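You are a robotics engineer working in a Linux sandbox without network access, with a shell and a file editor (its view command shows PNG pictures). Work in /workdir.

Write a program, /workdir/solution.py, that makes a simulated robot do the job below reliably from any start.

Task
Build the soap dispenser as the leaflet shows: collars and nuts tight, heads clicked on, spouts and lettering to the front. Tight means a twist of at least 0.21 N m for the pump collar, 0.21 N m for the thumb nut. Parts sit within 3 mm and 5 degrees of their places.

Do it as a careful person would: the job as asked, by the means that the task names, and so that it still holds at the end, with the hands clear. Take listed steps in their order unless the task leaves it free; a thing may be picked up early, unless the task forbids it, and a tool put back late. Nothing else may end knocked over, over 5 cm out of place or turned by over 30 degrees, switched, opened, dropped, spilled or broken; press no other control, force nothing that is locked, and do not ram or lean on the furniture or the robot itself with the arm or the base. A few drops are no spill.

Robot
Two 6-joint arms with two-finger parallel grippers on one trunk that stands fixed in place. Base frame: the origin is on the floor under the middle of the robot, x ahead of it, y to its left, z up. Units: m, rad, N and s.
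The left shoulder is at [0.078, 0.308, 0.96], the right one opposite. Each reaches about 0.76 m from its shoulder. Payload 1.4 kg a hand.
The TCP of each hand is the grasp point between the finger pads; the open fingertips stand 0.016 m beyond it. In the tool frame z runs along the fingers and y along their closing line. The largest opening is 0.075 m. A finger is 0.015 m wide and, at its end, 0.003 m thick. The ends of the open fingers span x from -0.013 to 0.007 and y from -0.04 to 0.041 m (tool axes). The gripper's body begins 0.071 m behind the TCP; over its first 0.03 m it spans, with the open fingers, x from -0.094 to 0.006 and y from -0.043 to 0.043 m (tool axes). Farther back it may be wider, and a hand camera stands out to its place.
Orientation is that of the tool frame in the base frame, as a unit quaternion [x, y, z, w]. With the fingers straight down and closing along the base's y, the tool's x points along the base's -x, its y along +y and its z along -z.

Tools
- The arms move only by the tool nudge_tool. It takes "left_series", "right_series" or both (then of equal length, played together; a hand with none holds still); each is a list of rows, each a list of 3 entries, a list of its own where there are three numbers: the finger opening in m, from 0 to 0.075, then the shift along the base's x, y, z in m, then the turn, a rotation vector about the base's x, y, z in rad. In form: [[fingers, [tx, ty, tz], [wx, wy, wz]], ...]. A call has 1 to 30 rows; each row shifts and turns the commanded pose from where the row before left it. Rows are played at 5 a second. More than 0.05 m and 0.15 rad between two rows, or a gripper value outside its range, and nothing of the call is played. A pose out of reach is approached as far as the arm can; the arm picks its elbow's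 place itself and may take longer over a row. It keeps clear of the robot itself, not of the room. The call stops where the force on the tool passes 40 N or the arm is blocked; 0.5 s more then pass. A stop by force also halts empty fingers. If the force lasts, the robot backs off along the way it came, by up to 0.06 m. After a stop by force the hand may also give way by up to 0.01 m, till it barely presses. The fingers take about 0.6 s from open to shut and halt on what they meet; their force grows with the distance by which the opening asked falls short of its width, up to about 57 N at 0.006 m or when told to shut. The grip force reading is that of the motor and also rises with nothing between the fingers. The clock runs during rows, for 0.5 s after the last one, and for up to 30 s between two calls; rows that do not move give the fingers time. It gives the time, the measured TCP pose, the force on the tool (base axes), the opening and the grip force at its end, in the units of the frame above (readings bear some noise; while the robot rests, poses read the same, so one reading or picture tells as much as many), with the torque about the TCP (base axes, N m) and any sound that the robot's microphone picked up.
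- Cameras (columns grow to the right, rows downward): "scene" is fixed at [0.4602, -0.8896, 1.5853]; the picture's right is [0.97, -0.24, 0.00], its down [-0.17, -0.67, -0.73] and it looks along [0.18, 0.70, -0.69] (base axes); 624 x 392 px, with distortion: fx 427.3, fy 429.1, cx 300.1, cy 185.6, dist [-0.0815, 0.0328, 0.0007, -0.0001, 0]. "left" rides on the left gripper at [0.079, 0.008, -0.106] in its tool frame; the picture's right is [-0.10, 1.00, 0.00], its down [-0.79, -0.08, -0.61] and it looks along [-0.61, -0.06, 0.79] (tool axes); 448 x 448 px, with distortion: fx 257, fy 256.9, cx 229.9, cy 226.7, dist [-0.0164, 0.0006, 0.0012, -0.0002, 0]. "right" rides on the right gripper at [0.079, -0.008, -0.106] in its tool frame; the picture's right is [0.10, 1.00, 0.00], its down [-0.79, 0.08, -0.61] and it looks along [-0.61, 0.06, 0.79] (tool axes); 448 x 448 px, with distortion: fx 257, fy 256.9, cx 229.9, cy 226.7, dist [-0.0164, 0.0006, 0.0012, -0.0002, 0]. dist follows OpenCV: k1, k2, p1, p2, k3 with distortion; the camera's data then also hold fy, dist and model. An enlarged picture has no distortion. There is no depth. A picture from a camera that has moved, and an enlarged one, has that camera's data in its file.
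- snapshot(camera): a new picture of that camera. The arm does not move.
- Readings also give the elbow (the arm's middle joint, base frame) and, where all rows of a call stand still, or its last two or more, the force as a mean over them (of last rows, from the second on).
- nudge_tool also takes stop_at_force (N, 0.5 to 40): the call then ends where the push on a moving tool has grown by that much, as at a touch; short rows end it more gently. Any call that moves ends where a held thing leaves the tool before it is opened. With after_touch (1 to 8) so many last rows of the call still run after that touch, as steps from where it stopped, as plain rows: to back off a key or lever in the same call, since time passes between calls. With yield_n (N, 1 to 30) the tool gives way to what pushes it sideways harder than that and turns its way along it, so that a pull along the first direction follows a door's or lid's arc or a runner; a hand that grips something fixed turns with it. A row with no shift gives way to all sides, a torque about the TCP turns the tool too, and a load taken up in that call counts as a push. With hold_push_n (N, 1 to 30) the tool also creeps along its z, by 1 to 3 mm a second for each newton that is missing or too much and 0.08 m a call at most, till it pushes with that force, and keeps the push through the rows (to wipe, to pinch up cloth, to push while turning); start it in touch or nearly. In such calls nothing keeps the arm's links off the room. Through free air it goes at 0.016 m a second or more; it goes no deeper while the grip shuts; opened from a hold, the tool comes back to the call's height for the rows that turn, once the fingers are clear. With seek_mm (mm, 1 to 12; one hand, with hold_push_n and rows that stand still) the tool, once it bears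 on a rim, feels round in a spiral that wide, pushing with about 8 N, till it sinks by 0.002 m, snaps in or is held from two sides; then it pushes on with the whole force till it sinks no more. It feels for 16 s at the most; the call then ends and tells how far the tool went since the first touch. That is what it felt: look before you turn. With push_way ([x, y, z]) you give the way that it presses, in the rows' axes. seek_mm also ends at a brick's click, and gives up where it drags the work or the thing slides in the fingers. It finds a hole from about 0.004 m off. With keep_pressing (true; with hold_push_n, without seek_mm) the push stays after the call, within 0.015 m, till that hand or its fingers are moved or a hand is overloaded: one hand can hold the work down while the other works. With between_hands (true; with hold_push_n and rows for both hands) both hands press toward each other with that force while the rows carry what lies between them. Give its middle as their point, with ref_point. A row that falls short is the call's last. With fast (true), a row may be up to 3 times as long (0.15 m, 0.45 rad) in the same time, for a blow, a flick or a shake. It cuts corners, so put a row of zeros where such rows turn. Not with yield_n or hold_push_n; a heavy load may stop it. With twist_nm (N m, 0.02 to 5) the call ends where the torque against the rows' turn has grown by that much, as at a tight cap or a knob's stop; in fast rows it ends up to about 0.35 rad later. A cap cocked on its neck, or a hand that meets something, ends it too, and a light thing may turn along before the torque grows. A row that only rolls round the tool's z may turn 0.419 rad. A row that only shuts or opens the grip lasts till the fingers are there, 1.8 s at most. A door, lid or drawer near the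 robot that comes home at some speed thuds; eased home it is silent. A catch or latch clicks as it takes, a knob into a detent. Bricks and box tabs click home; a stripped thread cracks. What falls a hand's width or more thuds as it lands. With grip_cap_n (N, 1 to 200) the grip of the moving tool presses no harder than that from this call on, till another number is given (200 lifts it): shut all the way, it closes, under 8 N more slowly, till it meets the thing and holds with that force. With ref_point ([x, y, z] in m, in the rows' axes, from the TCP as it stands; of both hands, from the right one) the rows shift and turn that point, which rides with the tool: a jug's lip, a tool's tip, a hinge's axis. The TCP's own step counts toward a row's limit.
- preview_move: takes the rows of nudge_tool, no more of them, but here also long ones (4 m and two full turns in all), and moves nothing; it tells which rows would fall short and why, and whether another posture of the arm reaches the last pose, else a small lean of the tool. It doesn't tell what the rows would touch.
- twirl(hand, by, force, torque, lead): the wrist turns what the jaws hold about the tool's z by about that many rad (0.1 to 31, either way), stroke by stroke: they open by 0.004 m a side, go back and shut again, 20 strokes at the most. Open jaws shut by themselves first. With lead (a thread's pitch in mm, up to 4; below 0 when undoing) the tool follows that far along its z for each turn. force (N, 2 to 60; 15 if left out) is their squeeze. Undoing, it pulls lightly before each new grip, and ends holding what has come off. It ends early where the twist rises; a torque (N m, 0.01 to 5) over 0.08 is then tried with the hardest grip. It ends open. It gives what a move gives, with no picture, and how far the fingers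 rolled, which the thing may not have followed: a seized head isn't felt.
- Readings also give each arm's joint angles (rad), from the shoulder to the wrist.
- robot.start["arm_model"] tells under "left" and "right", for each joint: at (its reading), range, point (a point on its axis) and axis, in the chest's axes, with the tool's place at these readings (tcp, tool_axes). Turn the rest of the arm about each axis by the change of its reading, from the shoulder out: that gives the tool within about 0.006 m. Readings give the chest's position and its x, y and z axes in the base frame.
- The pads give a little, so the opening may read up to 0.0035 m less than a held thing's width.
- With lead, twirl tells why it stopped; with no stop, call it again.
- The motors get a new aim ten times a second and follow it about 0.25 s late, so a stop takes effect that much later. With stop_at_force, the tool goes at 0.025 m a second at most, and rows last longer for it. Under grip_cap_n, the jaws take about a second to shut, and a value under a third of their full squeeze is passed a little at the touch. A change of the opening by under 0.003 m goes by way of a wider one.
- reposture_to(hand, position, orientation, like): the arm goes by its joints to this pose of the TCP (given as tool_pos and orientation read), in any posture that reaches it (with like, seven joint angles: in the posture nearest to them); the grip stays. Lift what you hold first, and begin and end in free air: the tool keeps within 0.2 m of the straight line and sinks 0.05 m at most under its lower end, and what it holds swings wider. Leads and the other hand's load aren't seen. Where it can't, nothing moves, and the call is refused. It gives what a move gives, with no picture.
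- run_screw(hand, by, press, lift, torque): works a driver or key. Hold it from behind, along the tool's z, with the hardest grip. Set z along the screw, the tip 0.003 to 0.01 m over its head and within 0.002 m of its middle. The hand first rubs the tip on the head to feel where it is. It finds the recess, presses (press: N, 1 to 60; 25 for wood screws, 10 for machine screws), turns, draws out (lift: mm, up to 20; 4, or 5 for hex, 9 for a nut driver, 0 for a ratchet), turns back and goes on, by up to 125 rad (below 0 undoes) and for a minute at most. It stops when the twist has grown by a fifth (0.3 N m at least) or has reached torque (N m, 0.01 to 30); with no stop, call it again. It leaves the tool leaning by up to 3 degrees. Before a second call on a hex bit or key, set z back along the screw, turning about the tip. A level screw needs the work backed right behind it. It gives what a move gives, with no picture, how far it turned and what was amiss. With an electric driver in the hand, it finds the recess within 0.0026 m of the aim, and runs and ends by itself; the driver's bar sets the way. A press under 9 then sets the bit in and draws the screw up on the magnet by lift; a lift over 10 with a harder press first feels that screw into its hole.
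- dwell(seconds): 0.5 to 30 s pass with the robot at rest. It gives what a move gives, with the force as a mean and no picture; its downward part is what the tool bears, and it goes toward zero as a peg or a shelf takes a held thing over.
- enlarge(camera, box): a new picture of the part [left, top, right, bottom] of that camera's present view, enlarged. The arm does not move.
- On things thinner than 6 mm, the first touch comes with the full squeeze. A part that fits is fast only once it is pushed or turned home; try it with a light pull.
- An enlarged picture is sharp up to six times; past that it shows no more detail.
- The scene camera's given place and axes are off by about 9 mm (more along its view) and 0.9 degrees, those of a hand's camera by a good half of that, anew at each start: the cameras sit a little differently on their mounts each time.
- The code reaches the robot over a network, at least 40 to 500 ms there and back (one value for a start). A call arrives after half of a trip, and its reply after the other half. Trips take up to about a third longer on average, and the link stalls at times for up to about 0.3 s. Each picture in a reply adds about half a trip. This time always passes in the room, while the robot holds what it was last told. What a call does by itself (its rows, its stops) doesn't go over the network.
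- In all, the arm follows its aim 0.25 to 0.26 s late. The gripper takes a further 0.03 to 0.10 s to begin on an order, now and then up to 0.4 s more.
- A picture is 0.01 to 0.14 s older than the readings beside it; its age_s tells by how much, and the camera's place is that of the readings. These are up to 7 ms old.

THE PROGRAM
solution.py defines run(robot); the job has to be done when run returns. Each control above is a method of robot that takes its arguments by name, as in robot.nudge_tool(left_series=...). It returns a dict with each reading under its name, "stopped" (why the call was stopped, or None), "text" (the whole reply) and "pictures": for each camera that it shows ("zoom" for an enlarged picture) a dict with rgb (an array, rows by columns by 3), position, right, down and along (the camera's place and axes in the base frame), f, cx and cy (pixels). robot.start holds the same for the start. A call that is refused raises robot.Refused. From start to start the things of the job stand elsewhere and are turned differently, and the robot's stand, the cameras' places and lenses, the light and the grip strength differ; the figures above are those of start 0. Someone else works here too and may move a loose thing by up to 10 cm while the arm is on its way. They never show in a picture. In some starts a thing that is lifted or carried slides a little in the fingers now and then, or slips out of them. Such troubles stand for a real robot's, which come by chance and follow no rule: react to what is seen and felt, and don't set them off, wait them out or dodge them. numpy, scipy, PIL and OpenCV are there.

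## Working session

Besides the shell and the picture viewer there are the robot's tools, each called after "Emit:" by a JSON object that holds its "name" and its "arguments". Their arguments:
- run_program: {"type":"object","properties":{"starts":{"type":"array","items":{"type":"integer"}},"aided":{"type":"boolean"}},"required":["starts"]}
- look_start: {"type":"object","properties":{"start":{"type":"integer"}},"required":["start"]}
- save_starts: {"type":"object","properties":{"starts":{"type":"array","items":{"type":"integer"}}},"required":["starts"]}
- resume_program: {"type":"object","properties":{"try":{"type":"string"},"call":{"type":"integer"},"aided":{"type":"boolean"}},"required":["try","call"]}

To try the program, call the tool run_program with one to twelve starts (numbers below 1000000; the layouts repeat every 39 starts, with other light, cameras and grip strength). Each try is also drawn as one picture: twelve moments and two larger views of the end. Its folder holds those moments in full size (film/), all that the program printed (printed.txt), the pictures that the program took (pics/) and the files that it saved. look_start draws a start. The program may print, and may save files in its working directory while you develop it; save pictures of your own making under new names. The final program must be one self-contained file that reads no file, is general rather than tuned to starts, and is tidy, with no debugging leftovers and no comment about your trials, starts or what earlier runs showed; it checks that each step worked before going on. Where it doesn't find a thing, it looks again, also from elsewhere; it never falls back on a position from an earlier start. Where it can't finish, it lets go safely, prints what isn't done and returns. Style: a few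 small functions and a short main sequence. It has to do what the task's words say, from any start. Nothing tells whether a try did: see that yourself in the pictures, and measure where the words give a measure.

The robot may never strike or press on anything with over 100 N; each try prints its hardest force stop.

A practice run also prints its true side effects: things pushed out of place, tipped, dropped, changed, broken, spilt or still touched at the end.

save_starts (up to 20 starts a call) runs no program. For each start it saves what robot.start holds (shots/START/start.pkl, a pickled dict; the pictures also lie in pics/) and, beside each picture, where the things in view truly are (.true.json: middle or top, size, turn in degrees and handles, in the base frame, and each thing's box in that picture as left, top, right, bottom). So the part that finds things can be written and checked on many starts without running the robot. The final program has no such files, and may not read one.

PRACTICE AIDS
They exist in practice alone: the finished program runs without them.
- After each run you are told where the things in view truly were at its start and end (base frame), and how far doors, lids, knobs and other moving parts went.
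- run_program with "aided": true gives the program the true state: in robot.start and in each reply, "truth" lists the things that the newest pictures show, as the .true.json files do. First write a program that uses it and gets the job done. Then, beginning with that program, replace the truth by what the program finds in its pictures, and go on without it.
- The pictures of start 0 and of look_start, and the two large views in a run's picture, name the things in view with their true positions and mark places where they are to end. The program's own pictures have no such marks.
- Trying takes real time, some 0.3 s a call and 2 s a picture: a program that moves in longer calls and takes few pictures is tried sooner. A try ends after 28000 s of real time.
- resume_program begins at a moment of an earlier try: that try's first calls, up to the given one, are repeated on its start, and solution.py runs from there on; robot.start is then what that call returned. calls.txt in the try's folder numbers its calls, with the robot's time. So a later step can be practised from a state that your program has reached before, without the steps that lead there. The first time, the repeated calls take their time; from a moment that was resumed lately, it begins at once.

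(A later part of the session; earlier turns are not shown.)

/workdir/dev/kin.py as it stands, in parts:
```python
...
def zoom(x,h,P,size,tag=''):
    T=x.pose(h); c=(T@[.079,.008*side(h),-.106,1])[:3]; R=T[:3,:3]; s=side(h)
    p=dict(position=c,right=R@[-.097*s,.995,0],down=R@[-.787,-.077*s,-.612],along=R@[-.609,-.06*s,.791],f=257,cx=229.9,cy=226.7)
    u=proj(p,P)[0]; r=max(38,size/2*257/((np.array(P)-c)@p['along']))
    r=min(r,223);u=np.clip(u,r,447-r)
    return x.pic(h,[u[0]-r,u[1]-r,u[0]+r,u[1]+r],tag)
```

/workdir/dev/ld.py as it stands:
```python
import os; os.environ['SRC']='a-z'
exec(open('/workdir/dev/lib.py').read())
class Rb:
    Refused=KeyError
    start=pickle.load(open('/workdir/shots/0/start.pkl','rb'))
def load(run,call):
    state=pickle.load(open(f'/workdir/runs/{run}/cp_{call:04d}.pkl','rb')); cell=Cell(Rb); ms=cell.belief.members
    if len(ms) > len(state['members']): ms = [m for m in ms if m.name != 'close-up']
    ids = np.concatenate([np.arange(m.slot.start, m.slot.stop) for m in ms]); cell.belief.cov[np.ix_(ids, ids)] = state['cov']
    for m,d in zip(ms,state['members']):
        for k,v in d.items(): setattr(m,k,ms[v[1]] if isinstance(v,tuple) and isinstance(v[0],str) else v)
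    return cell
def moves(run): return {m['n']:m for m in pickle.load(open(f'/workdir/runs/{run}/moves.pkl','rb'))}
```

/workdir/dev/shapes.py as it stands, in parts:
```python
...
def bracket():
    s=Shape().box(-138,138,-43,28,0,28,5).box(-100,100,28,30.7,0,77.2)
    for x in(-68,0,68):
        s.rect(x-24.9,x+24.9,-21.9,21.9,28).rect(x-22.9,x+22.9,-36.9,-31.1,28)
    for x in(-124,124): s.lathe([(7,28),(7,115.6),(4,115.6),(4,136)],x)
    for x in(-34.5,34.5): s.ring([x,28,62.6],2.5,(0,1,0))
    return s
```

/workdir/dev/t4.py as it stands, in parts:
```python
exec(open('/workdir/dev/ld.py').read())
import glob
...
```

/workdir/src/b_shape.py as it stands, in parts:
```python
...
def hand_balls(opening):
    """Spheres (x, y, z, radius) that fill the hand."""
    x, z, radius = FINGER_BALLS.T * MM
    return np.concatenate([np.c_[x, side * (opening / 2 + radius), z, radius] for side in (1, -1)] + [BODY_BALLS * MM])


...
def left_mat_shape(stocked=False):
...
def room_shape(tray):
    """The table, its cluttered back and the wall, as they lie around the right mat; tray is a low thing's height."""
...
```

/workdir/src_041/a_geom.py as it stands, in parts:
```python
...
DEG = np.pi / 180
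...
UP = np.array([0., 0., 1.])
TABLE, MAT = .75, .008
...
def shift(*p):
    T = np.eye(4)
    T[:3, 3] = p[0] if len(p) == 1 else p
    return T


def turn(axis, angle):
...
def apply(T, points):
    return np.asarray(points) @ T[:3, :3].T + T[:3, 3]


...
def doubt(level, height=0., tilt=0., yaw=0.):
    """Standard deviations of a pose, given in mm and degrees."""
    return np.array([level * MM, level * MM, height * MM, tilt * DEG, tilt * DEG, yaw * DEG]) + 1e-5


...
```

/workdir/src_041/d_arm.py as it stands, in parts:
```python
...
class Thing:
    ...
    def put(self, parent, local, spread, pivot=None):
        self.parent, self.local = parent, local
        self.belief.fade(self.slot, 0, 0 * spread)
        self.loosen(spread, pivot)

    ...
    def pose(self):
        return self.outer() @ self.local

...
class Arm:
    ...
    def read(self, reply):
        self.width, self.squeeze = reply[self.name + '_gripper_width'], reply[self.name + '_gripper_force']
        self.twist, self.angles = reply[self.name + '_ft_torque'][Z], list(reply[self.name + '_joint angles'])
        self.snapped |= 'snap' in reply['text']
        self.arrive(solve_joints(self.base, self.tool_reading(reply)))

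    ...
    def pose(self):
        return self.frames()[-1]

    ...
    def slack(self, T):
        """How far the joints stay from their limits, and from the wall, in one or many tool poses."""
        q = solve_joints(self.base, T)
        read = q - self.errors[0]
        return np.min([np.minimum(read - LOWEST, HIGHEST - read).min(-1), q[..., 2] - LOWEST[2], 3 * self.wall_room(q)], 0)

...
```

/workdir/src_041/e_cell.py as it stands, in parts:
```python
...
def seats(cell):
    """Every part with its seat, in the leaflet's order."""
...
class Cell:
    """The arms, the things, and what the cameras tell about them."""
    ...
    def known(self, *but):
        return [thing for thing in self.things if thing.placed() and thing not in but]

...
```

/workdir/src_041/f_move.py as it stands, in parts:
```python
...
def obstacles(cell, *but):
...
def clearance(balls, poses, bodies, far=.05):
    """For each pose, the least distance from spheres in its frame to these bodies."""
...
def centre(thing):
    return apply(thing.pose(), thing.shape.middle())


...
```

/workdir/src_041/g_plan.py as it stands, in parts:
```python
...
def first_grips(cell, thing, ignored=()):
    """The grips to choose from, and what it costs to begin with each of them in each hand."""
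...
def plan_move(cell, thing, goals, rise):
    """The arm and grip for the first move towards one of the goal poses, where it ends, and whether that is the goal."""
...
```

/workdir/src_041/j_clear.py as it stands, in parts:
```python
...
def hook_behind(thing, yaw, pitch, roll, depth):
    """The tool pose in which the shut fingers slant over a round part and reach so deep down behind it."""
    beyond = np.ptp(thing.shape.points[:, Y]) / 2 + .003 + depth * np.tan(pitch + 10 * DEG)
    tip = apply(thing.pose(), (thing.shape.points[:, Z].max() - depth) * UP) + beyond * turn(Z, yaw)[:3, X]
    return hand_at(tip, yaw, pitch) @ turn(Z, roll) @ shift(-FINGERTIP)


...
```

View /workdir/runs/041_start87/film.png

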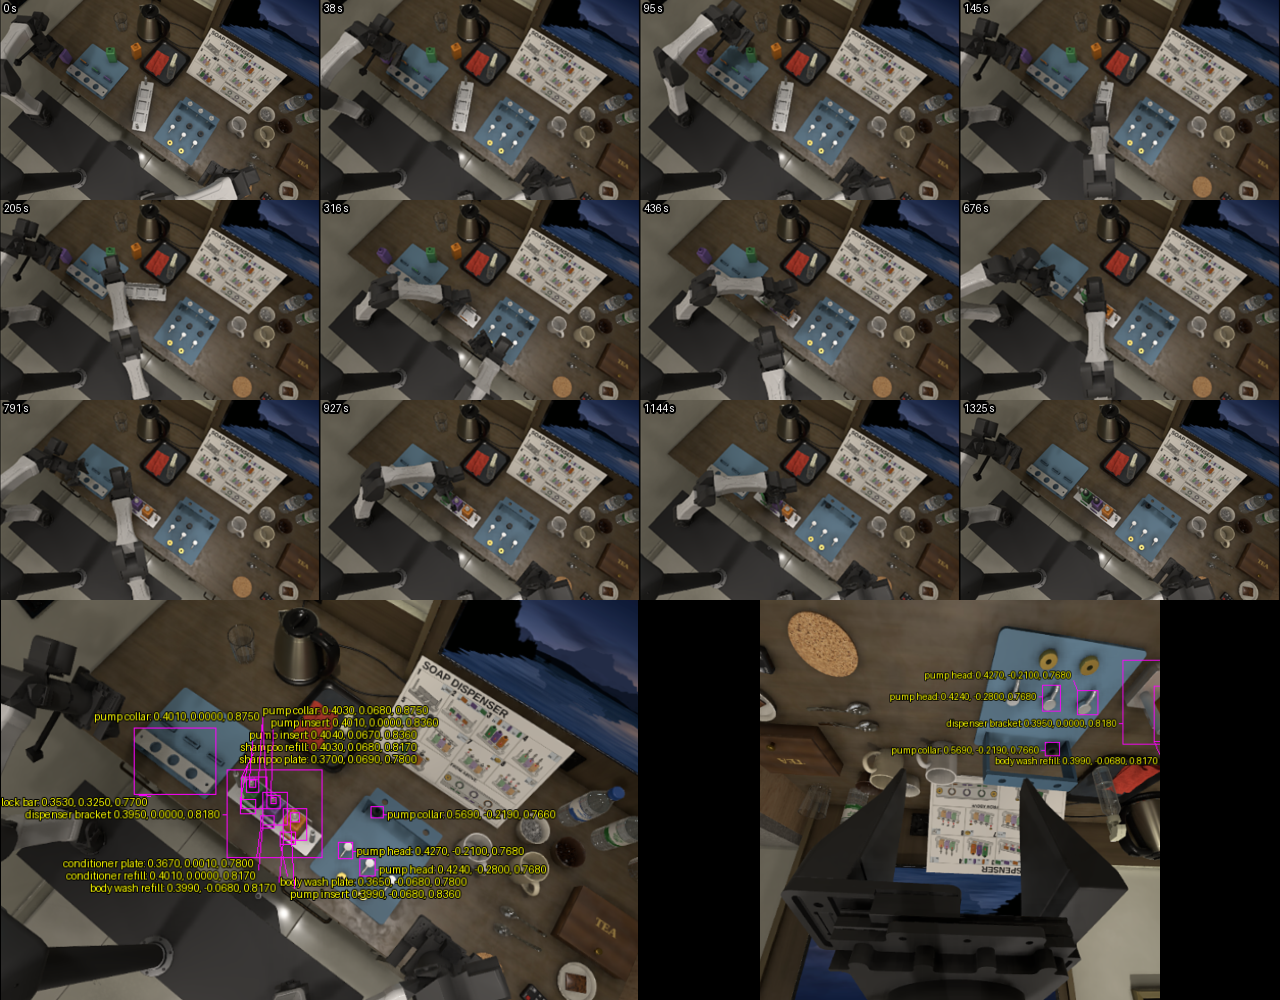

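View /workdir/runs/041_start88/film.png

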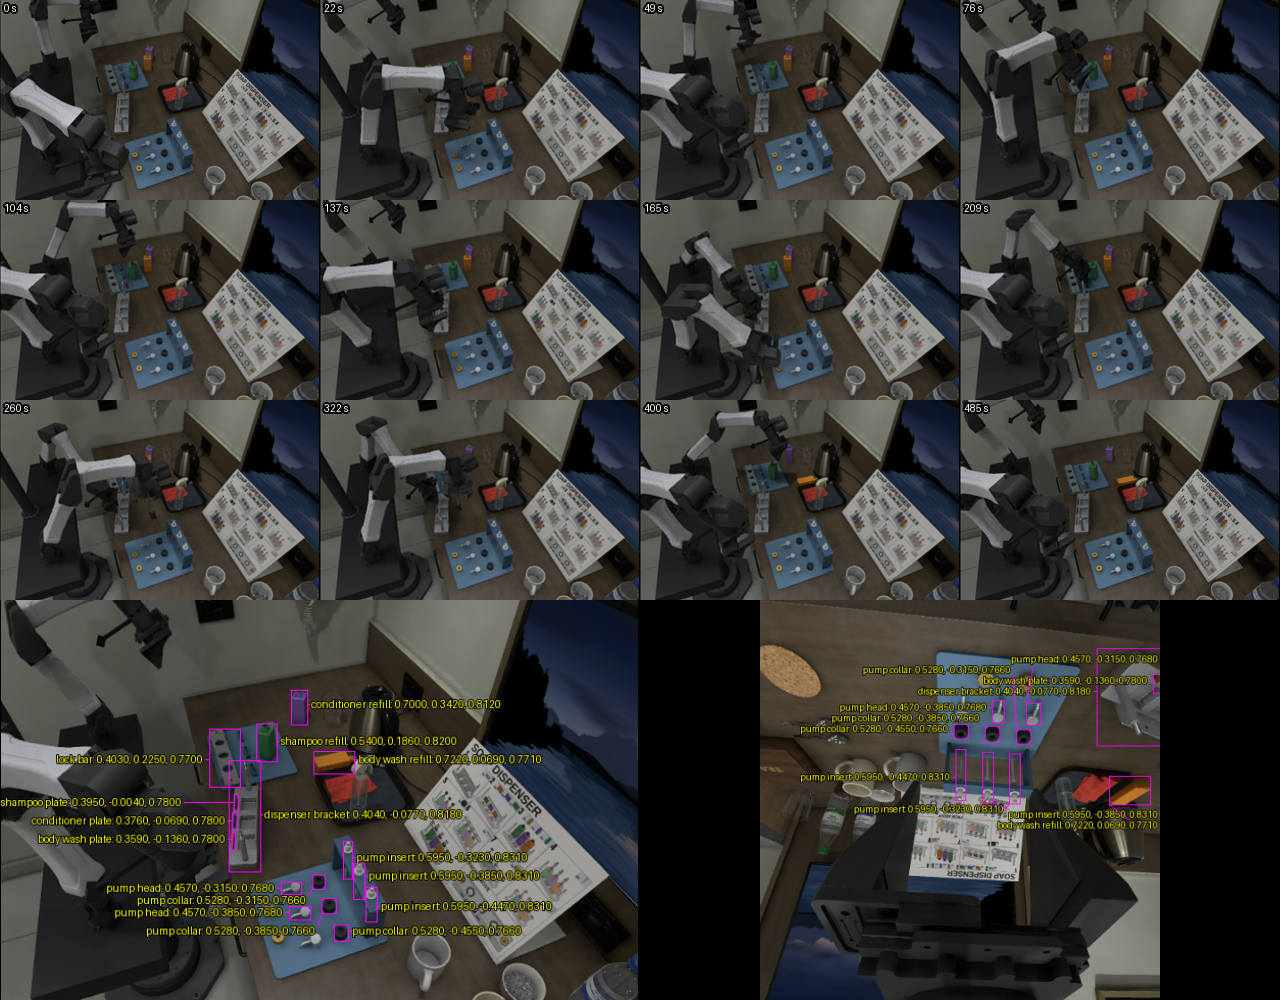

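```bash
cd /workdir; cat src/g_plan.py; sed -n 108,235p src/b_shape.py
```

```text
# ---------------------------------------------------------------- choosing grips and stopovers

def pitch_of(tools):
    return np.arctan2(-tools[..., Z, X], -tools[..., Z, Z])


def backed_off(tools, distance):
    """Tool poses drawn back and up from what the open fingers are around."""
    out = tools.copy()
    out[..., :3, 3] += distance * unit(UP - tools[..., :3, Z])
    return out


def pose_costs(arm, tools, *also):
    """How awkward tool poses are for an arm that must also reach some others; infinite if it cannot."""
    slack = np.min([arm.slack(poses) for poses in (tools, *also)], 0)
    tilt = ((pitch_of(tools) - 20 * DEG) / (35 * DEG)) ** 2 + (tools[..., Z, Y] / .4) ** 2
    roll = (solve_joints(arm.base, tools)[..., 5] / 1.8) ** 2
    return np.where(slack > .03, (.12 / (abs(slack) + .03)) ** 2 + tilt + roll, np.inf)


def crowding(tools, opening, bodies):
    """A cost for how near the open hand comes to these bodies; infinite if it touches them."""
    balls, costs = hand_balls(opening), 0
    for part, margin, weight in (balls[:, Z] > -.035, .01, 1), (balls[:, Z] < -.035, .014, 5):
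        room = np.array([clearance(balls[part], tools, [body], margin) for body in bodies])
        costs = costs + np.where(room.min(0) > 0, weight * ((1 - room / margin) ** 2).sum(0), np.inf)
    return costs


def grip_costs(cell, thing, grips, poses, rise, ignored=()):
    """The cost of holding a thing in each of these poses (rows) with each arm and grip (columns)."""
    tools, widths, extras, _, spins = map(np.array, zip(*grips))
    tools, bodies = poses[:, None] @ tools, obstacles(cell, thing, *ignored)
    costs = np.stack([pose_costs(arm, tools, shift(rise * UP) @ tools, backed_off(tools, .06)) for arm in cell.arms], 1)
    lowest = (tools[..., Z, :3] @ BODY_BALLS[:, :3].T - BODY_BALLS[:, 3]).min(-1) * MM + tools[..., Z, 3]
    costs += np.where(lowest > TABLE, extras + 12 * (spins > 0) * (rise > LIFT), np.inf)[:, None]
    costs[:, [arm.held not in (None, thing) for arm in cell.arms]] = np.inf
    for width in np.unique(widths):
        rows, columns = np.nonzero(np.isfinite(costs).any(1) & (widths == width))
        costs[rows, :, columns] += crowding(tools[rows, columns], width + .012, bodies)[:, None]
    return costs.reshape(len(poses), -1)


def open_ground(cell, thing, places, reach):
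    """The height of the ground at places, and the room around them, which is none unless it is level within a reach."""
    floors = np.array([cell.floor(places + step) for step in circle(reach, 0, count=8)])
    points = np.concatenate([apply(pose, shape.cloud) for shape, pose in obstacles(cell, thing) if shape is not cell.room])
    local = apply(inv(cell.site()), places) * [1, 1, 0]
    room = np.minimum(KDTree(points[points[:, Z] > TABLE + MAT + .003, :2]).query(places[:, :2])[0],
                      cell.fence.distance(local + .12 * UP).clip(0, .12))
    level = (np.ptp(floors, axis=0) == 0) & (local[:, X] > -.26)
    return TABLE + MAT * (floors[0] >= 0), room * level


def free_places(cell, thing, region=lambda places: True):
    """Poses in which a thing could rest on open, level ground, all ways round, near either arm or both."""
    long = thing is cell.bar
    places = apply(cell.site(), list(itertools.product(np.arange(-.25 if long else -.2, .12, .02), np.arange(-.3, .98, .02), [0])))
    reach = .04 if long else np.ptp(thing.shape.points, axis=0).max() / 2
    places[:, Z], room = open_ground(cell, thing, places, reach)
    far = np.array([np.linalg.norm((places - arm.base)[:, :2], axis=1) for arm in cell.arms])
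    yaws = [turn(Z, heading(cell.site()) * long + yaw) for yaw in np.arange(0, 360, 20) * DEG]
    fit = np.tile((room > reach + .012) & region(places), (len(yaws), 1))
    for (row, yaw), along in itertools.product(zip(fit, yaws), np.array([-.11, -.055, .055, .11] * long)):
        if row.any():
            heights, free = open_ground(cell, thing, places[row] + along * yaw[:3, Y], reach)
            row[row] = (heights == places[row, Z]) & (free > reach + .005)
    chosen = {k for way, count in ((far[0], 3), (far[1], 2), (far.max(0), 3))
              for k in peaks(np.where(fit.any(0), 1 + room - 2 * (way - .38) ** 2, -1), places, .07, count)}
    rests = [rest @ spin for rest in thing.shape.rests for spin in thing.shape.turns[::2 if rest[Z, Z] < .9 else 99]]
    poses = [shift(places[k]) @ yaw @ rest for k in sorted(chosen) for yaw in itertools.compress(yaws, fit[:, k]) for rest in rests]
    if long:
        mat, nest = nests(cell, thing)[0]
        poses += list(mat.pose() @ nest @ thing.shape.turns)
    return np.reshape(poses, (-1, 4, 4))


def lift_out(cell, thing):
    """How far a thing must rise straight up to come free of what it sits in."""
    if thing.parent is cell.seats[thing].parent:
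        return cell.seats[thing].clear + .01
    return .128 if thing.parent and thing in cell.inserts else LIFT


def first_grips(cell, thing, ignored=()):
    """The grips to choose from, and what it costs to begin with each of them in each hand."""
    if thing.parent in cell.arms:
        grips = [Grip(inv(thing.local), thing.parent.width), *thing.shape.grips]
        costs = np.where(np.arange(2 * len(grips)) == cell.arms.index(thing.parent) * len(grips), 0, np.inf)
    else:
        grips = thing.shape.grips
        costs = grip_costs(cell, thing, grips, thing.pose()[None], lift_out(cell, thing), ignored)[0]
    worthy = (costs <= costs.min() + 6).reshape(2, -1).any(0) & (costs.min() < np.inf) | [grip.cost < LAST_RESORT for grip in grips]
    return list(itertools.compress(grips, worthy)), costs[np.tile(worthy, 2)]


def plan_move(cell, thing, goals, rise):
    """The arm and grip for the first move towards one of the goal poses, where it ends, and whether that is the goal."""
    grips, start = first_grips(cell, thing)
    ends, onward = goals, grip_costs(cell, thing, grips, goals, rise)
    if (start + onward).min() > 6 and len(stops := free_places(cell, thing)):
        ends, resting = np.r_[goals, stops], grip_costs(cell, thing, grips, stops, LIFT)
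        for _ in range(3):
            onward = np.r_[onward[:len(goals)], resting + 3 + (resting + onward.min(0)).min(1)[:, None]]
    end, option = np.unravel_index((start + onward).argmin(), onward.shape)
    if not np.isfinite(start[option] + onward[end, option]):
        raise Trouble(f'no grip brings the {thing.name} to its place', thing)
    side, index = divmod(option, len(grips))
    return cell.arms[side], grips[index], ends[end], end < len(goals)
            crossing = at_point / (at_point - at_eye + 1e-12)
            enters = np.where(at_point > 0, np.where(at_eye > 0, 2, crossing), 0).max(1)
            leaves = np.where((at_eye > 0) & (at_point <= 0), crossing, 1).min(1)
            hidden[near] |= enters < leaves
        return hidden


# ---------------------------------------------------------------- the hand

# play widens the miss that a grip allows; spin is how far the thing may turn about its axis as it is lifted
Grip = collections.namedtuple('Grip', 'tool width cost play spin', defaults=(0., 1., 0.))
LAST_RESORT = 2.5
WIDEST = .075
PINCH = np.array([-1, 0, 9]) * MM     # the spot on the pads that meets a part
FINGERTIP = np.array([1, 0, 16]) * MM
FINGER_EDGE = np.array([(-59.7, 2.9, -47), (-17.2, .1, .1), (-4.2, 0, 14.2), (6, .1, 14.9), (6.4, 2.8, 16),
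                        (6.6, 7.8, -12.6), (6.6, 15.8, -31.9)])
FINGER_BALLS = np.array([(5, 14.5, 1.5), (-3, 13, 1.5), (4.5, 6, 2), (-9, 6, 2), (4, -3, 2.5), (-6, -3, 2.5),
                         (-17, -3, 2), (3, -13, 4), (-11, -13, 4), (-26, -13, 3), (0, -30, 6), (-18, -30, 6),
                         (-40, -30, 5), (-52, -40, 7), *((x, -54, 10) for x in (-3, -24, -45, -65)), (-82, -60, 10)])
BODY_BALLS = np.array([(x, y, -93, 23) for x in (-72, -44, -16) for y in (-21, 21)] + [
    (x, y, -78, 10) for x, ys in ((-87, range(-36, 37, 12)), (-66, (-36, 36)), (-44, (-36, 36))) for y in ys] + [
    (-44, 0, -130, 36), (-44, 0, -170, 40), (-44, 0, -225, 40), (20, 0, -125, 12), (55, 0, -120, 12), (86, 0, -114, 24)])


@functools.lru_cache(None)
def hand_shape(opening):
    """The hand as its camera sees it, at an opening in mm."""
    shape = Shape()
    tip = [(-4.2, 0, 14.2), (6.4, 0, 16), (6.4, 2.8, 16), (-17.2, 0, 0)]
    neck = [(6.6, 0, -12.6), (6.6, 7.8, -12.6), (-28.6, 0, -12.6)]
    root = [(6.6, 0, -56), (6.6, 27, -56), (-68, 2, -56), (-68, 20, -56)]
    for side in 1, -1:
        edge, *rings = ((np.array(ring) + [0, opening / 2, 0]) * [1, side, 1] for ring in (FINGER_EDGE, tip, neck, root))
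        shape.crease(edge, closed=False).solid(*rings[:2], outlined=False).solid(*rings[1:], outlined=False)
    return shape.solid(*(oblong((-94, 10), (-70, 70), z) for z in (-60, -75)), outlined=False)


@functools.lru_cache(None)
def limb_shapes(margin):
    """Boxes around the forearm and around the hand's body, grown by a margin in mm."""
    def boxes(*spans):
        shape = Shape()
        for span in spans:
            shape.box(*(np.array(span) + [-margin, margin]))
        return shape
    return (boxes([(-40, 285), (-45, 45), (-40, 100)]),
            boxes([(-95, 10), (-46, 46), (-115, margin / 2 - 71)], [(-85, 0), (-42, 42), (-270, -115)],
                  [(0, 112), (-30, 30), (-145, -90)]))


def hand_balls(opening):
    """Spheres (x, y, z, radius) that fill the hand."""
    x, z, radius = FINGER_BALLS.T * MM
    return np.concatenate([np.c_[x, side * (opening / 2 + radius), z, radius] for side in (1, -1)] + [BODY_BALLS * MM])


# ---------------------------------------------------------------- the kit

AROUND, STEEP = range(0, 360, 15), (8, 15, 22, 30, 38, 46)
ROWS = {'green': 68, 'purple': 0, 'orange': -68}
POSTS = 124, -124


def bracket_shape():
    shape = Shape('grey').box((-43, 28), (-138, 138), (0, 26), 5).box((28, 30.9), (-100, 100), (0, 74.3))
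    for y in ROWS.values():
        shape.crease(oblong(about(0, 21.7), about(y, 24.8), 26)).crease(oblong(about(-34, 2.65), about(y, 22.9), 26))
    for y in POSTS:
        shape.lathe((7, 26), (7, 113.8), y=y, rims=[1]).lathe((3.8, 113.8), (3.8, 135.3), (3.1, 136), y=y)
        shape.crease(circle(3.5, 28, 59.7, np.sign(y) * 34, 16)[:, ::-1])
    for y in POSTS:
        shape.held((0, y, 62), 14, range(0, 360, 20), (25, 38, 50, 62), play=1.5)
    return shape


def plate_shape(colour):
    shape = Shape(colour).box((-1.95, 1.95), (-21.9, 21.9), (0, 29.9)).resting((0, 90), (180, 90))
    return shape.held((0, 0, 24), 44, (0,), STEEP).held((0, 0, 24), 4, (90, 270), STEEP, 1.2)


def refill_shape(colour):
    rings = [oblong(about(0, 16.1 + 5 * np.sin(t)), about(0, 19.1 + 5 * np.sin(t)), z, 5 * np.sin(t) + .01)
             for t in np.linspace(0, np.pi / 2, 4) for z in (5 - 5 * np.cos(t), 104 + 5 * np.cos(t))]
    shape = Shape(colour, 2).solid(*rings, rounding=5).lathe((11.4, 109), (11.4, 123), (10.9, 124))
    shape.crease(circle(8.5, 124)).resting((0, 0), (0, 90), (90, 90))
    for width, yaws in (48, (0, 180)), (42, (90, 270)):
        for z, cost in (88, 0), (62, .2), (30, .8):
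            shape.held((0, 0, z), width, yaws, range(-180, 180, 12), cost, 2)
        for z in 12, 26, 62, 96:
            shape.held((0, 0, z), width, yaws, range(-180, 180, 6), LAST_RESORT, 1.5, shallow=7)
    shape.held((0, 0, 119), 23, AROUND, (-50, -35, -20, 5, 75, 90, 105, 120), LAST_RESORT, spin=12 * DEG)
    return shape.held((0, 0, 119), 23, AROUND, (20, 35, 50, 62), 1, spin=12 * DEG)


def insert_shape():
    shape = Shape('grey', 24).lathe((2.55, 0), (2.55, 73)).lathe((2.55, 73), (7.5, 83), (7.5, 113))
    shape.lathe((11.6, 113), (11.6, 115), rims=[1]).lathe((6.45, 115), (6.45, 129.8), (5.5, 130.8))
    shape.lathe((3.95, 130.8), (3.95, 138.2), (3.2, 139)).resting((0, 85.4))
    shape.held((0, 0, 127.8), 13, (0,), (62, 70), LAST_RESORT)
    for yaw, way in (0, 1), (180, -1):
        shape.held((0, 0, 98), 15, (yaw,), way * np.arange(45, 126, 20), LAST_RESORT, 1.5, shallow=2)
    return shape.held((0, 0, 127.8), 13, AROUND, (22, 30, 38, 46, 54))


def collar_shape():
    shape = Shape('black', 24).lathe((15.5, 0), (15.5, 14.2), (14.5, 17), rims=[2]).crease(circle(7.15, 17))
    return shape.held((0, 0, 11), 31, AROUND, STEEP)


def with_bar(shape, z):
    shape.box((-23, 23), (-138, 138), (z, z + 8), 6)
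    for radius, ys in (17.1, ROWS.values()), (4.55, POSTS):
        for y in ys:
            shape.crease(circle(radius, z + 8, y=y))
    return shape


def bar_shape():
    shape = with_bar(Shape('grey', 2), 0)
    for y, z, cost in (0, 6, 0), (0, 9, 1.5), (25, 6, 2):
        shape.held((0, -y, z), 46, (90,), STEEP, cost).held((0, y, z), 46, (270,), STEEP, cost)
    return shape


def nut_shape():
    shape = Shape('gold', 24).lathe((13.9, 4.1), (13.9, 13.3), (13, 14.2), rims=[2]).crease(circle(4.3, 14.2))
    shape.lathe((7.2, 0), (7.2, 4.1))
```

```bash
cd /workdir; ls -d runs/*start10 runs/*start49 runs/*start48 runs/*start9 2>/dev/null; sed -n '/^def right_mat_shape/,$p' src/b_shape.py; sed -n '/^def obstacles/,/^def /p' src/f_move.py; python3 - <<'E'
import glob,cv2,numpy as np
def sheet(run,fs,out):
    ims=[]
    for f in fs:
        im=cv2.imread(f)[::-1,::-1]; im=(255*(cv2.resize(im,(250,250))/255)**.7).astype(np.uint8); cv2.putText(im,f.split('/')[-1][:4],(3,16),0,.6,(0,255,255),2); ims.append(im)
    ims+=[ims[0]*0]*(-len(ims)%6); cv2.imwrite(out,np.vstack([np.hstack(ims[i:i+6]) for i in range(0,len(ims),6)]))
for run,a,b in ('87',-42,-12),('88',-36,-12):
    fs=sorted(glob.glob(f'runs/041_start{run}/pics/*zoom.*g'),key=lambda f:int(f.split('/')[-1].split('_')[0])); sheet(run,fs[a:b],f'dev/s{run}.png')
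E
```

```text
runs/006_start10
runs/007_start10
runs/011_start10
runs/012_start10
runs/013_start10
runs/019_start10
runs/020_start10
runs/021_start10
runs/022_start49
runs/028_start48
def right_mat_shape():
    shape = mat_shape((-230, 29.7), (-120, 120), 7.3).box((-20, 20), (-100, 100), (106.8, 116.2), 4)
    for y in 96.2, -96.2:
        shape.box((-19.3, 19.3), about(y, 3.8), (0, 106.8))
    return shape


def room_shape(tray):
    """The table, its cluttered back and the wall, as they lie around the right mat; tray is a low thing's height."""
    shape, wall = Shape(), WALL / MM
    for xs, ys, zs in (((-280, 600), (-900, wall), (-200, -9.5)), ((55, 600), (-900, 320), (-8, 230)),
                       ((55, 600), (320, 460), (-8, tray)), ((172, 600), (320, wall), (-8, 230)),
                       ((-900, 600), (wall, wall + 70), (-200, 700))):
        shape.box(xs, ys, zs)
    return shape
def obstacles(cell, *but):
    fixed = [(cell.trunk, np.eye(4))]
    if cell.mats[1].local is not None:
        fixed.append((cell.room, cell.site()))
    if cell.bracket in cell.missing:
        fixed.append((cell.keep_out, shift(*cell.missing[cell.bracket][:2], TABLE)))
    return fixed + bodies_of(cell.known(*but))


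def bodies_of(things):
```

View /workdir/dev/s87.png

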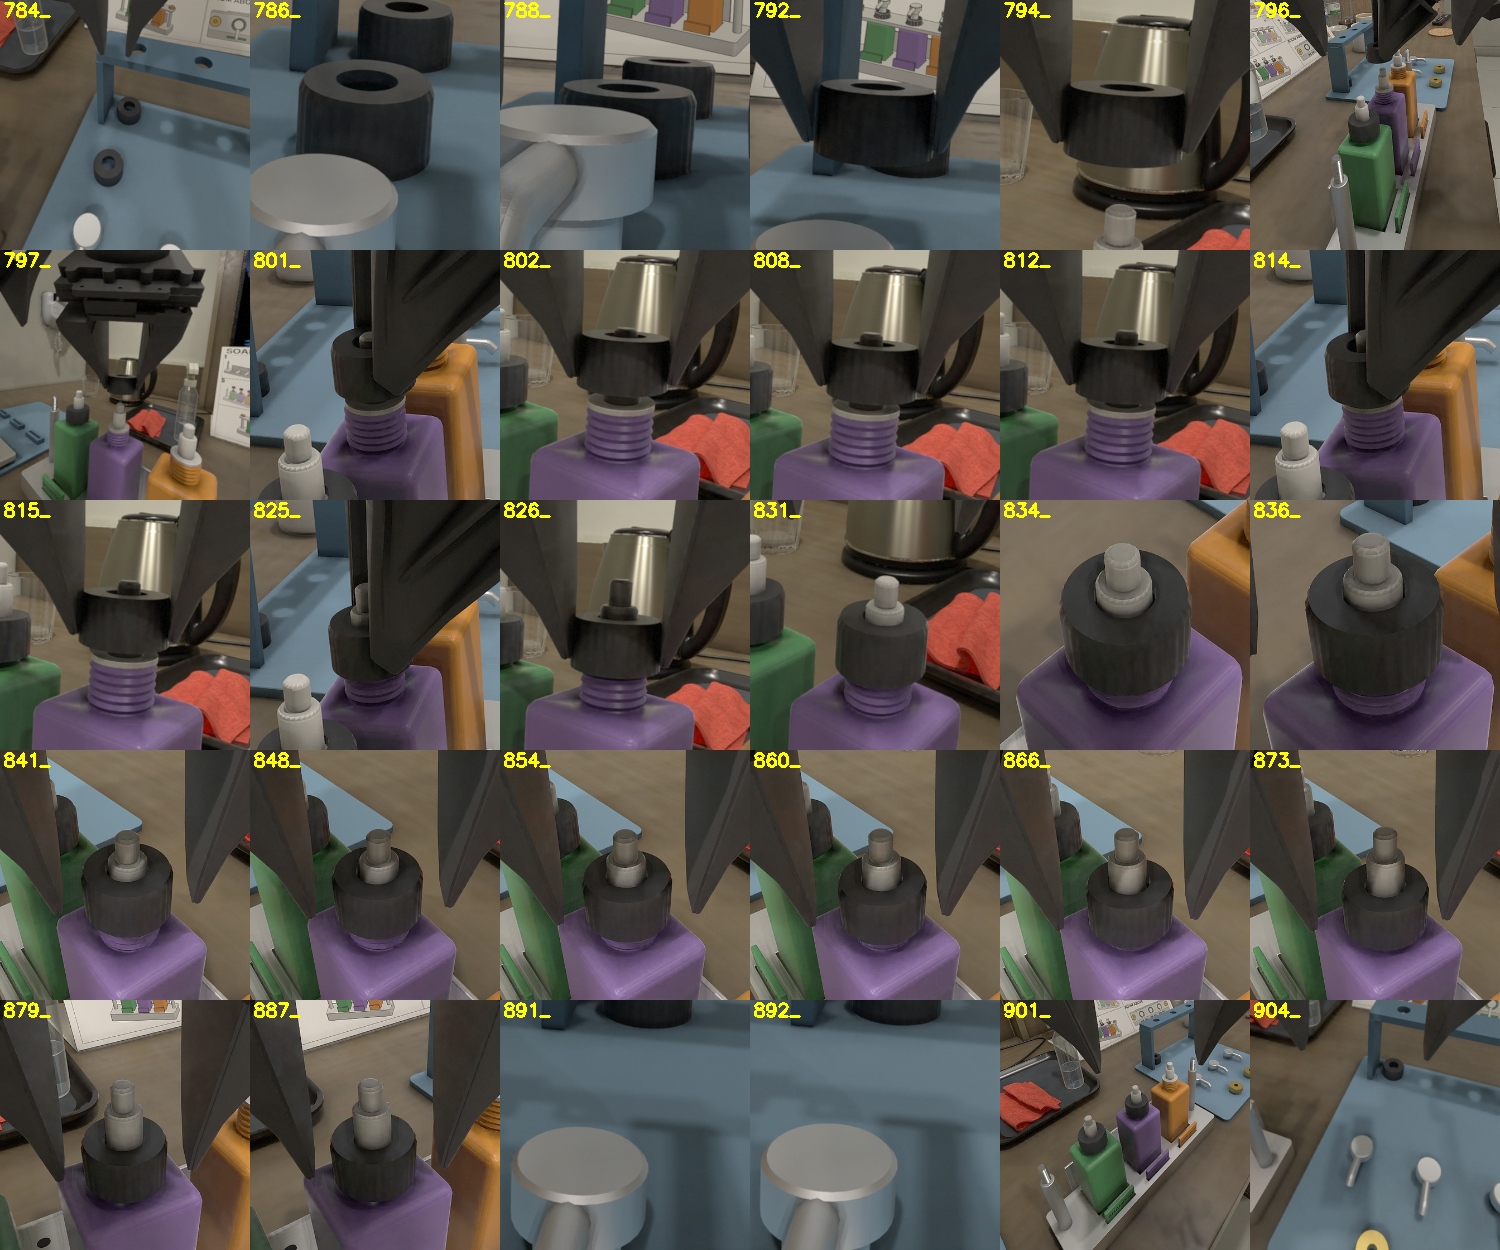

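View /workdir/dev/s88.png

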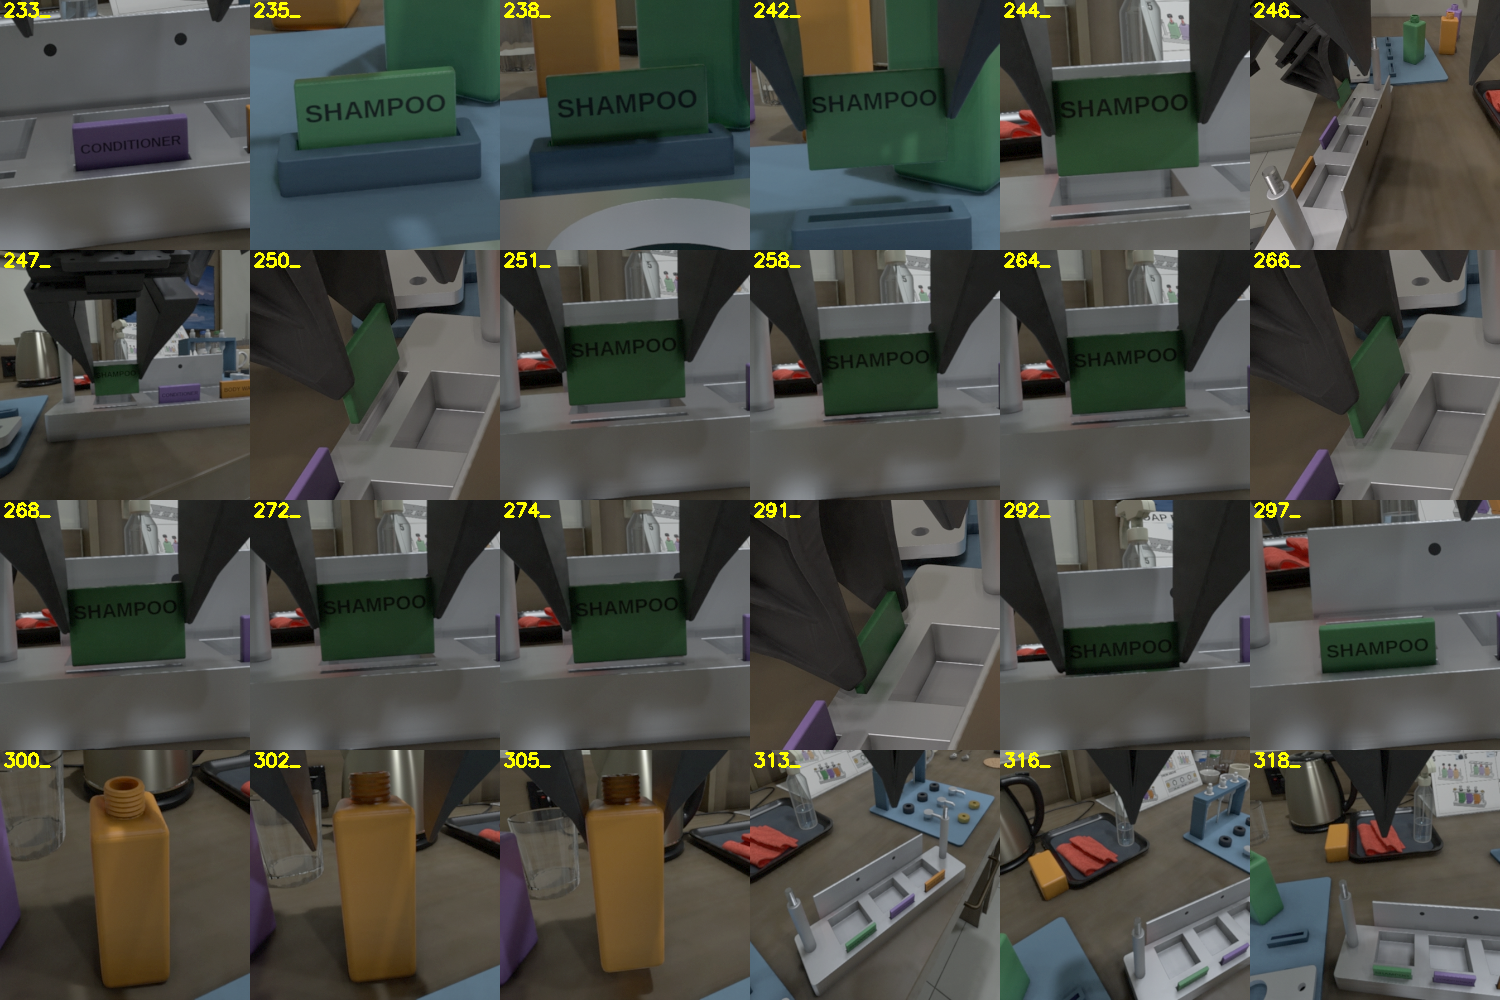

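```bash
cd /workdir; sed -n '/^def nests/,/^def /p' src/f_move.py | head -24; cat > dev/t5.py <<'E'
exec(open('/workdir/dev/ld.py').read())
import sys,time
def base(rack,br,yaw,lm):
    cell=Cell(Rb); d=doubt(1)
    cell.mats[1].put(None,shift(*rack,TABLE+MAT),d); cell.mats[0].shape=left_mat_shape(); cell.mats[0].put(None,shift(*lm,TABLE+MAT),d)
    cell.bracket.put(None,shift(*br,TABLE)@turn(Z,yaw*DEG),d)
    for t in cell.plates: t.put(cell.bracket,cell.seats[t].local,d)
    return cell,d
if sys.argv[1]=='88':
    cell,d=base((.595,-.385),(.41,-.079),-16,(.478,.225))
    cell.refills[0].put(None,shift(.54,.186,TABLE+MAT),d); cell.refills[1].put(None,shift(.7,.342,TABLE),d); th=cell.refills[2]
    for tray in 35,20,14:
        cell.room=room_shape(tray)
        for k,rest in enumerate(th.shape.rests[1:]):
            for yaw in 0,180:
                T=turn(Z,yaw*DEG)@rest; c=apply(T,np.array([0,0,.062])); th.put(None,shift(.722-c[0],.069-c[1],TABLE)@T,d)
                if abs(centre(th)[2]-.771)>.001: continue
                g,cst=first_grips(cell,th)
                try: r=plan_move(cell,th,cell.seats[th].pose()@th.shape.turns,.04); r=(r[0].name,r[1].width,r[1].cost,r[3])
                except Trouble as e: r=e
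                print(tray,k,yaw,th.pose()[:3,2].round(1),cst.min(),r)
else:
    cell,d=base((.565,-.287),(.401,0),-2,(.428,.325))
    for t in cell.refills+cell.inserts+cell.collars[:2]: t.put(cell.seats[t].parent,cell.seats[t].local,d)
    for t,y in zip(cell.heads,(-.21,-.28,-.35)): t.put(None,shift(.44,y,TABLE+MAT),d)
    th=cell.collars[2]; th.put(None,shift(.567,-.219,TABLE+MAT),d); bodies=obstacles(cell,th)
    print(first_grips(cell,th)[1].min())
    for yaw in range(-60,61,10):
        for pitch in range(36,81,4):
            for roll in 90,-90:
                T=hook_behind(th,yaw*DEG,pitch*DEG,roll*DEG,.004)
                cl=[round(float(min(clearance(hand_balls(0),np.array([T,shift(.006*UP)@T]),[b]))*1e3)) for b in bodies]
                sl=[round(float(a.slack(T)),2) for a in cell.arms]
                if min(cl)>-6 and max(sl)>-.05: print(yaw,pitch,roll,min(cl),int(np.argmin(cl)),sl)
    print([t.name for t in cell.known(th)])
E
(timeout 60 python3 dev/t5.py 88 >/tmp/a0 2>&1 & timeout 60 python3 dev/t5.py 87 >/tmp/a1 2>&1; wait); cat /tmp/a0; tail -50 /tmp/a1
```

```text
def nests(cell, thing):
    """Where a part may sit in the kit's holders or, once it was lost, in its seat: (parent, pose in it)."""
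    (left, right), found = cell.mats, []
    if thing in cell.plates:
        found = [(left, shift(.075, y, 0)) for y in (.09, 0, -.09)]
    if thing in cell.inserts:
        found = [(right, shift(0, y, .0035)) for y in (.062, 0, -.062)]
    if thing is cell.bar:
        found = [(left, shift(0, 0, .008))]
    if thing in cell.missing and (seat := cell.seats.get(thing)) and seat.parent.placed():
        found += [(seat.parent, seat.local @ shift(0, 0, z)) for z in np.arange(0, min(seat.entry, .016), .002)]
    return found


def take_stock(cell, arm, mat, things):
35 0 0 [1. 0. 0.] inf no grip brings the orange refill to its place
35 0 180 [-1.  0.  0.] inf no grip brings the orange refill to its place
20 0 0 [1. 0. 0.] inf no grip brings the orange refill to its place
20 0 180 [-1.  0.  0.] inf no grip brings the orange refill to its place
14 0 0 [1. 0. 0.] inf no grip brings the orange refill to its place
14 0 180 [-1.  0.  0.] inf no grip brings the orange refill to its place
inf
-30 60 90 2 4 [-0.15, -0.03]
-30 64 90 -1 4 [-0.15, 0.02]
-30 68 90 -4 4 [-0.15, 0.08]
-30 72 90 -3 4 [-0.15, 0.14]
-20 44 90 -5 3 [-0.15, 0.05]
-20 48 90 0 3 [-0.15, 0.06]
-20 52 90 5 3 [-0.15, 0.09]
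-20 56 90 10 3 [-0.15, 0.11]
-20 60 90 10 3 [-0.15, 0.14]
-20 64 90 10 3 [-0.15, 0.17]
-20 68 90 7 3 [-0.15, 0.21]
-20 72 90 0 3 [-0.15, 0.26]
-10 48 90 -4 3 [-0.15, 0.23]
-10 52 90 1 3 [-0.15, 0.25]
-10 56 90 7 3 [-0.15, 0.26]
-10 60 90 11 3 [-0.15, 0.28]
-10 64 90 13 17 [-0.15, 0.3]
-10 68 90 7 3 [-0.15, 0.32]
-10 72 90 0 3 [-0.15, 0.27]
0 56 90 0 3 [-0.15, 0.4]
0 60 90 5 3 [-0.15, 0.4]
0 64 90 10 3 [-0.15, 0.41]
0 68 90 7 3 [-0.15, 0.36]
0 72 90 0 3 [-0.15, 0.26]
10 56 90 -5 3 [-0.15, 0.53]
10 60 90 0 3 [-0.15, 0.52]
10 64 90 4 3 [-0.15, 0.51]
10 68 90 7 3 [-0.15, 0.39]
10 72 90 0 3 [-0.15, 0.29]
20 64 90 -1 3 [-0.15, 0.58]
20 68 90 5 3 [-0.15, 0.46]
20 72 90 0 3 [-0.15, 0.36]
20 72 -90 -3 3 [-0.39, 0.26]
30 60 -90 -5 3 [-0.97, 0.25]
30 64 90 -2 3 [-0.15, 0.7]
30 68 90 4 3 [-0.15, 0.57]
30 72 90 0 3 [-0.15, 0.46]
30 72 -90 -4 3 [-0.87, 0.28]
40 60 -90 -3 3 [-0.91, 0.11]
40 64 90 -2 3 [-0.15, 0.81]
40 64 -90 -4 3 [-0.87, 0.15]
40 68 90 2 3 [-0.15, 0.73]
40 72 90 0 3 [-0.15, 0.6]
40 72 -90 -2 3 [-0.79, 0.24]
50 64 -90 -5 16 [-0.52, -0.01]
50 68 90 -5 3 [-0.32, 0.62]
50 72 -90 -5 3 [-0.44, 0.12]
['left mat', 'right mat', 'bracket', 'green plate', 'purple plate', 'orange plate', 'green refill', 'purple refill', 'orange refill', 'insert 1', 'insert 2', 'insert 3', 'collar 1', 'collar 2', 'head 1', 'head 2', 'head 3']
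```

```bash
cd /workdir; python3 - <<'E'
import glob,cv2,numpy as np
fs=sorted(glob.glob('runs/041_start87/pics/*zoom.*g'),key=lambda f:int(f.split('/')[-1].split('_')[0])); n=lambda f:int(f.split('/')[-1].split('_')[0])
import json
fs=[f for f in fs if 440<n(f)<786 and json.load(open(f.rsplit('.',1)[0]+'.json'))['position'][1]<-.16][-30:]
ims=[]
for f in fs:
    im=cv2.imread(f)[::-1,::-1]; im=(255*(cv2.resize(im,(250,250))/255)**.7).astype(np.uint8); cv2.putText(im,f.split('/')[-1][:4],(3,16),0,.6,(0,255,255),2); ims.append(im)
ims+=[ims[0]*0]*(-len(ims)%6); cv2.imwrite('dev/s87.png',np.vstack([np.hstack(ims[i:i+6]) for i in range(0,len(ims),6)]))
E
```

```text
(no output)
```

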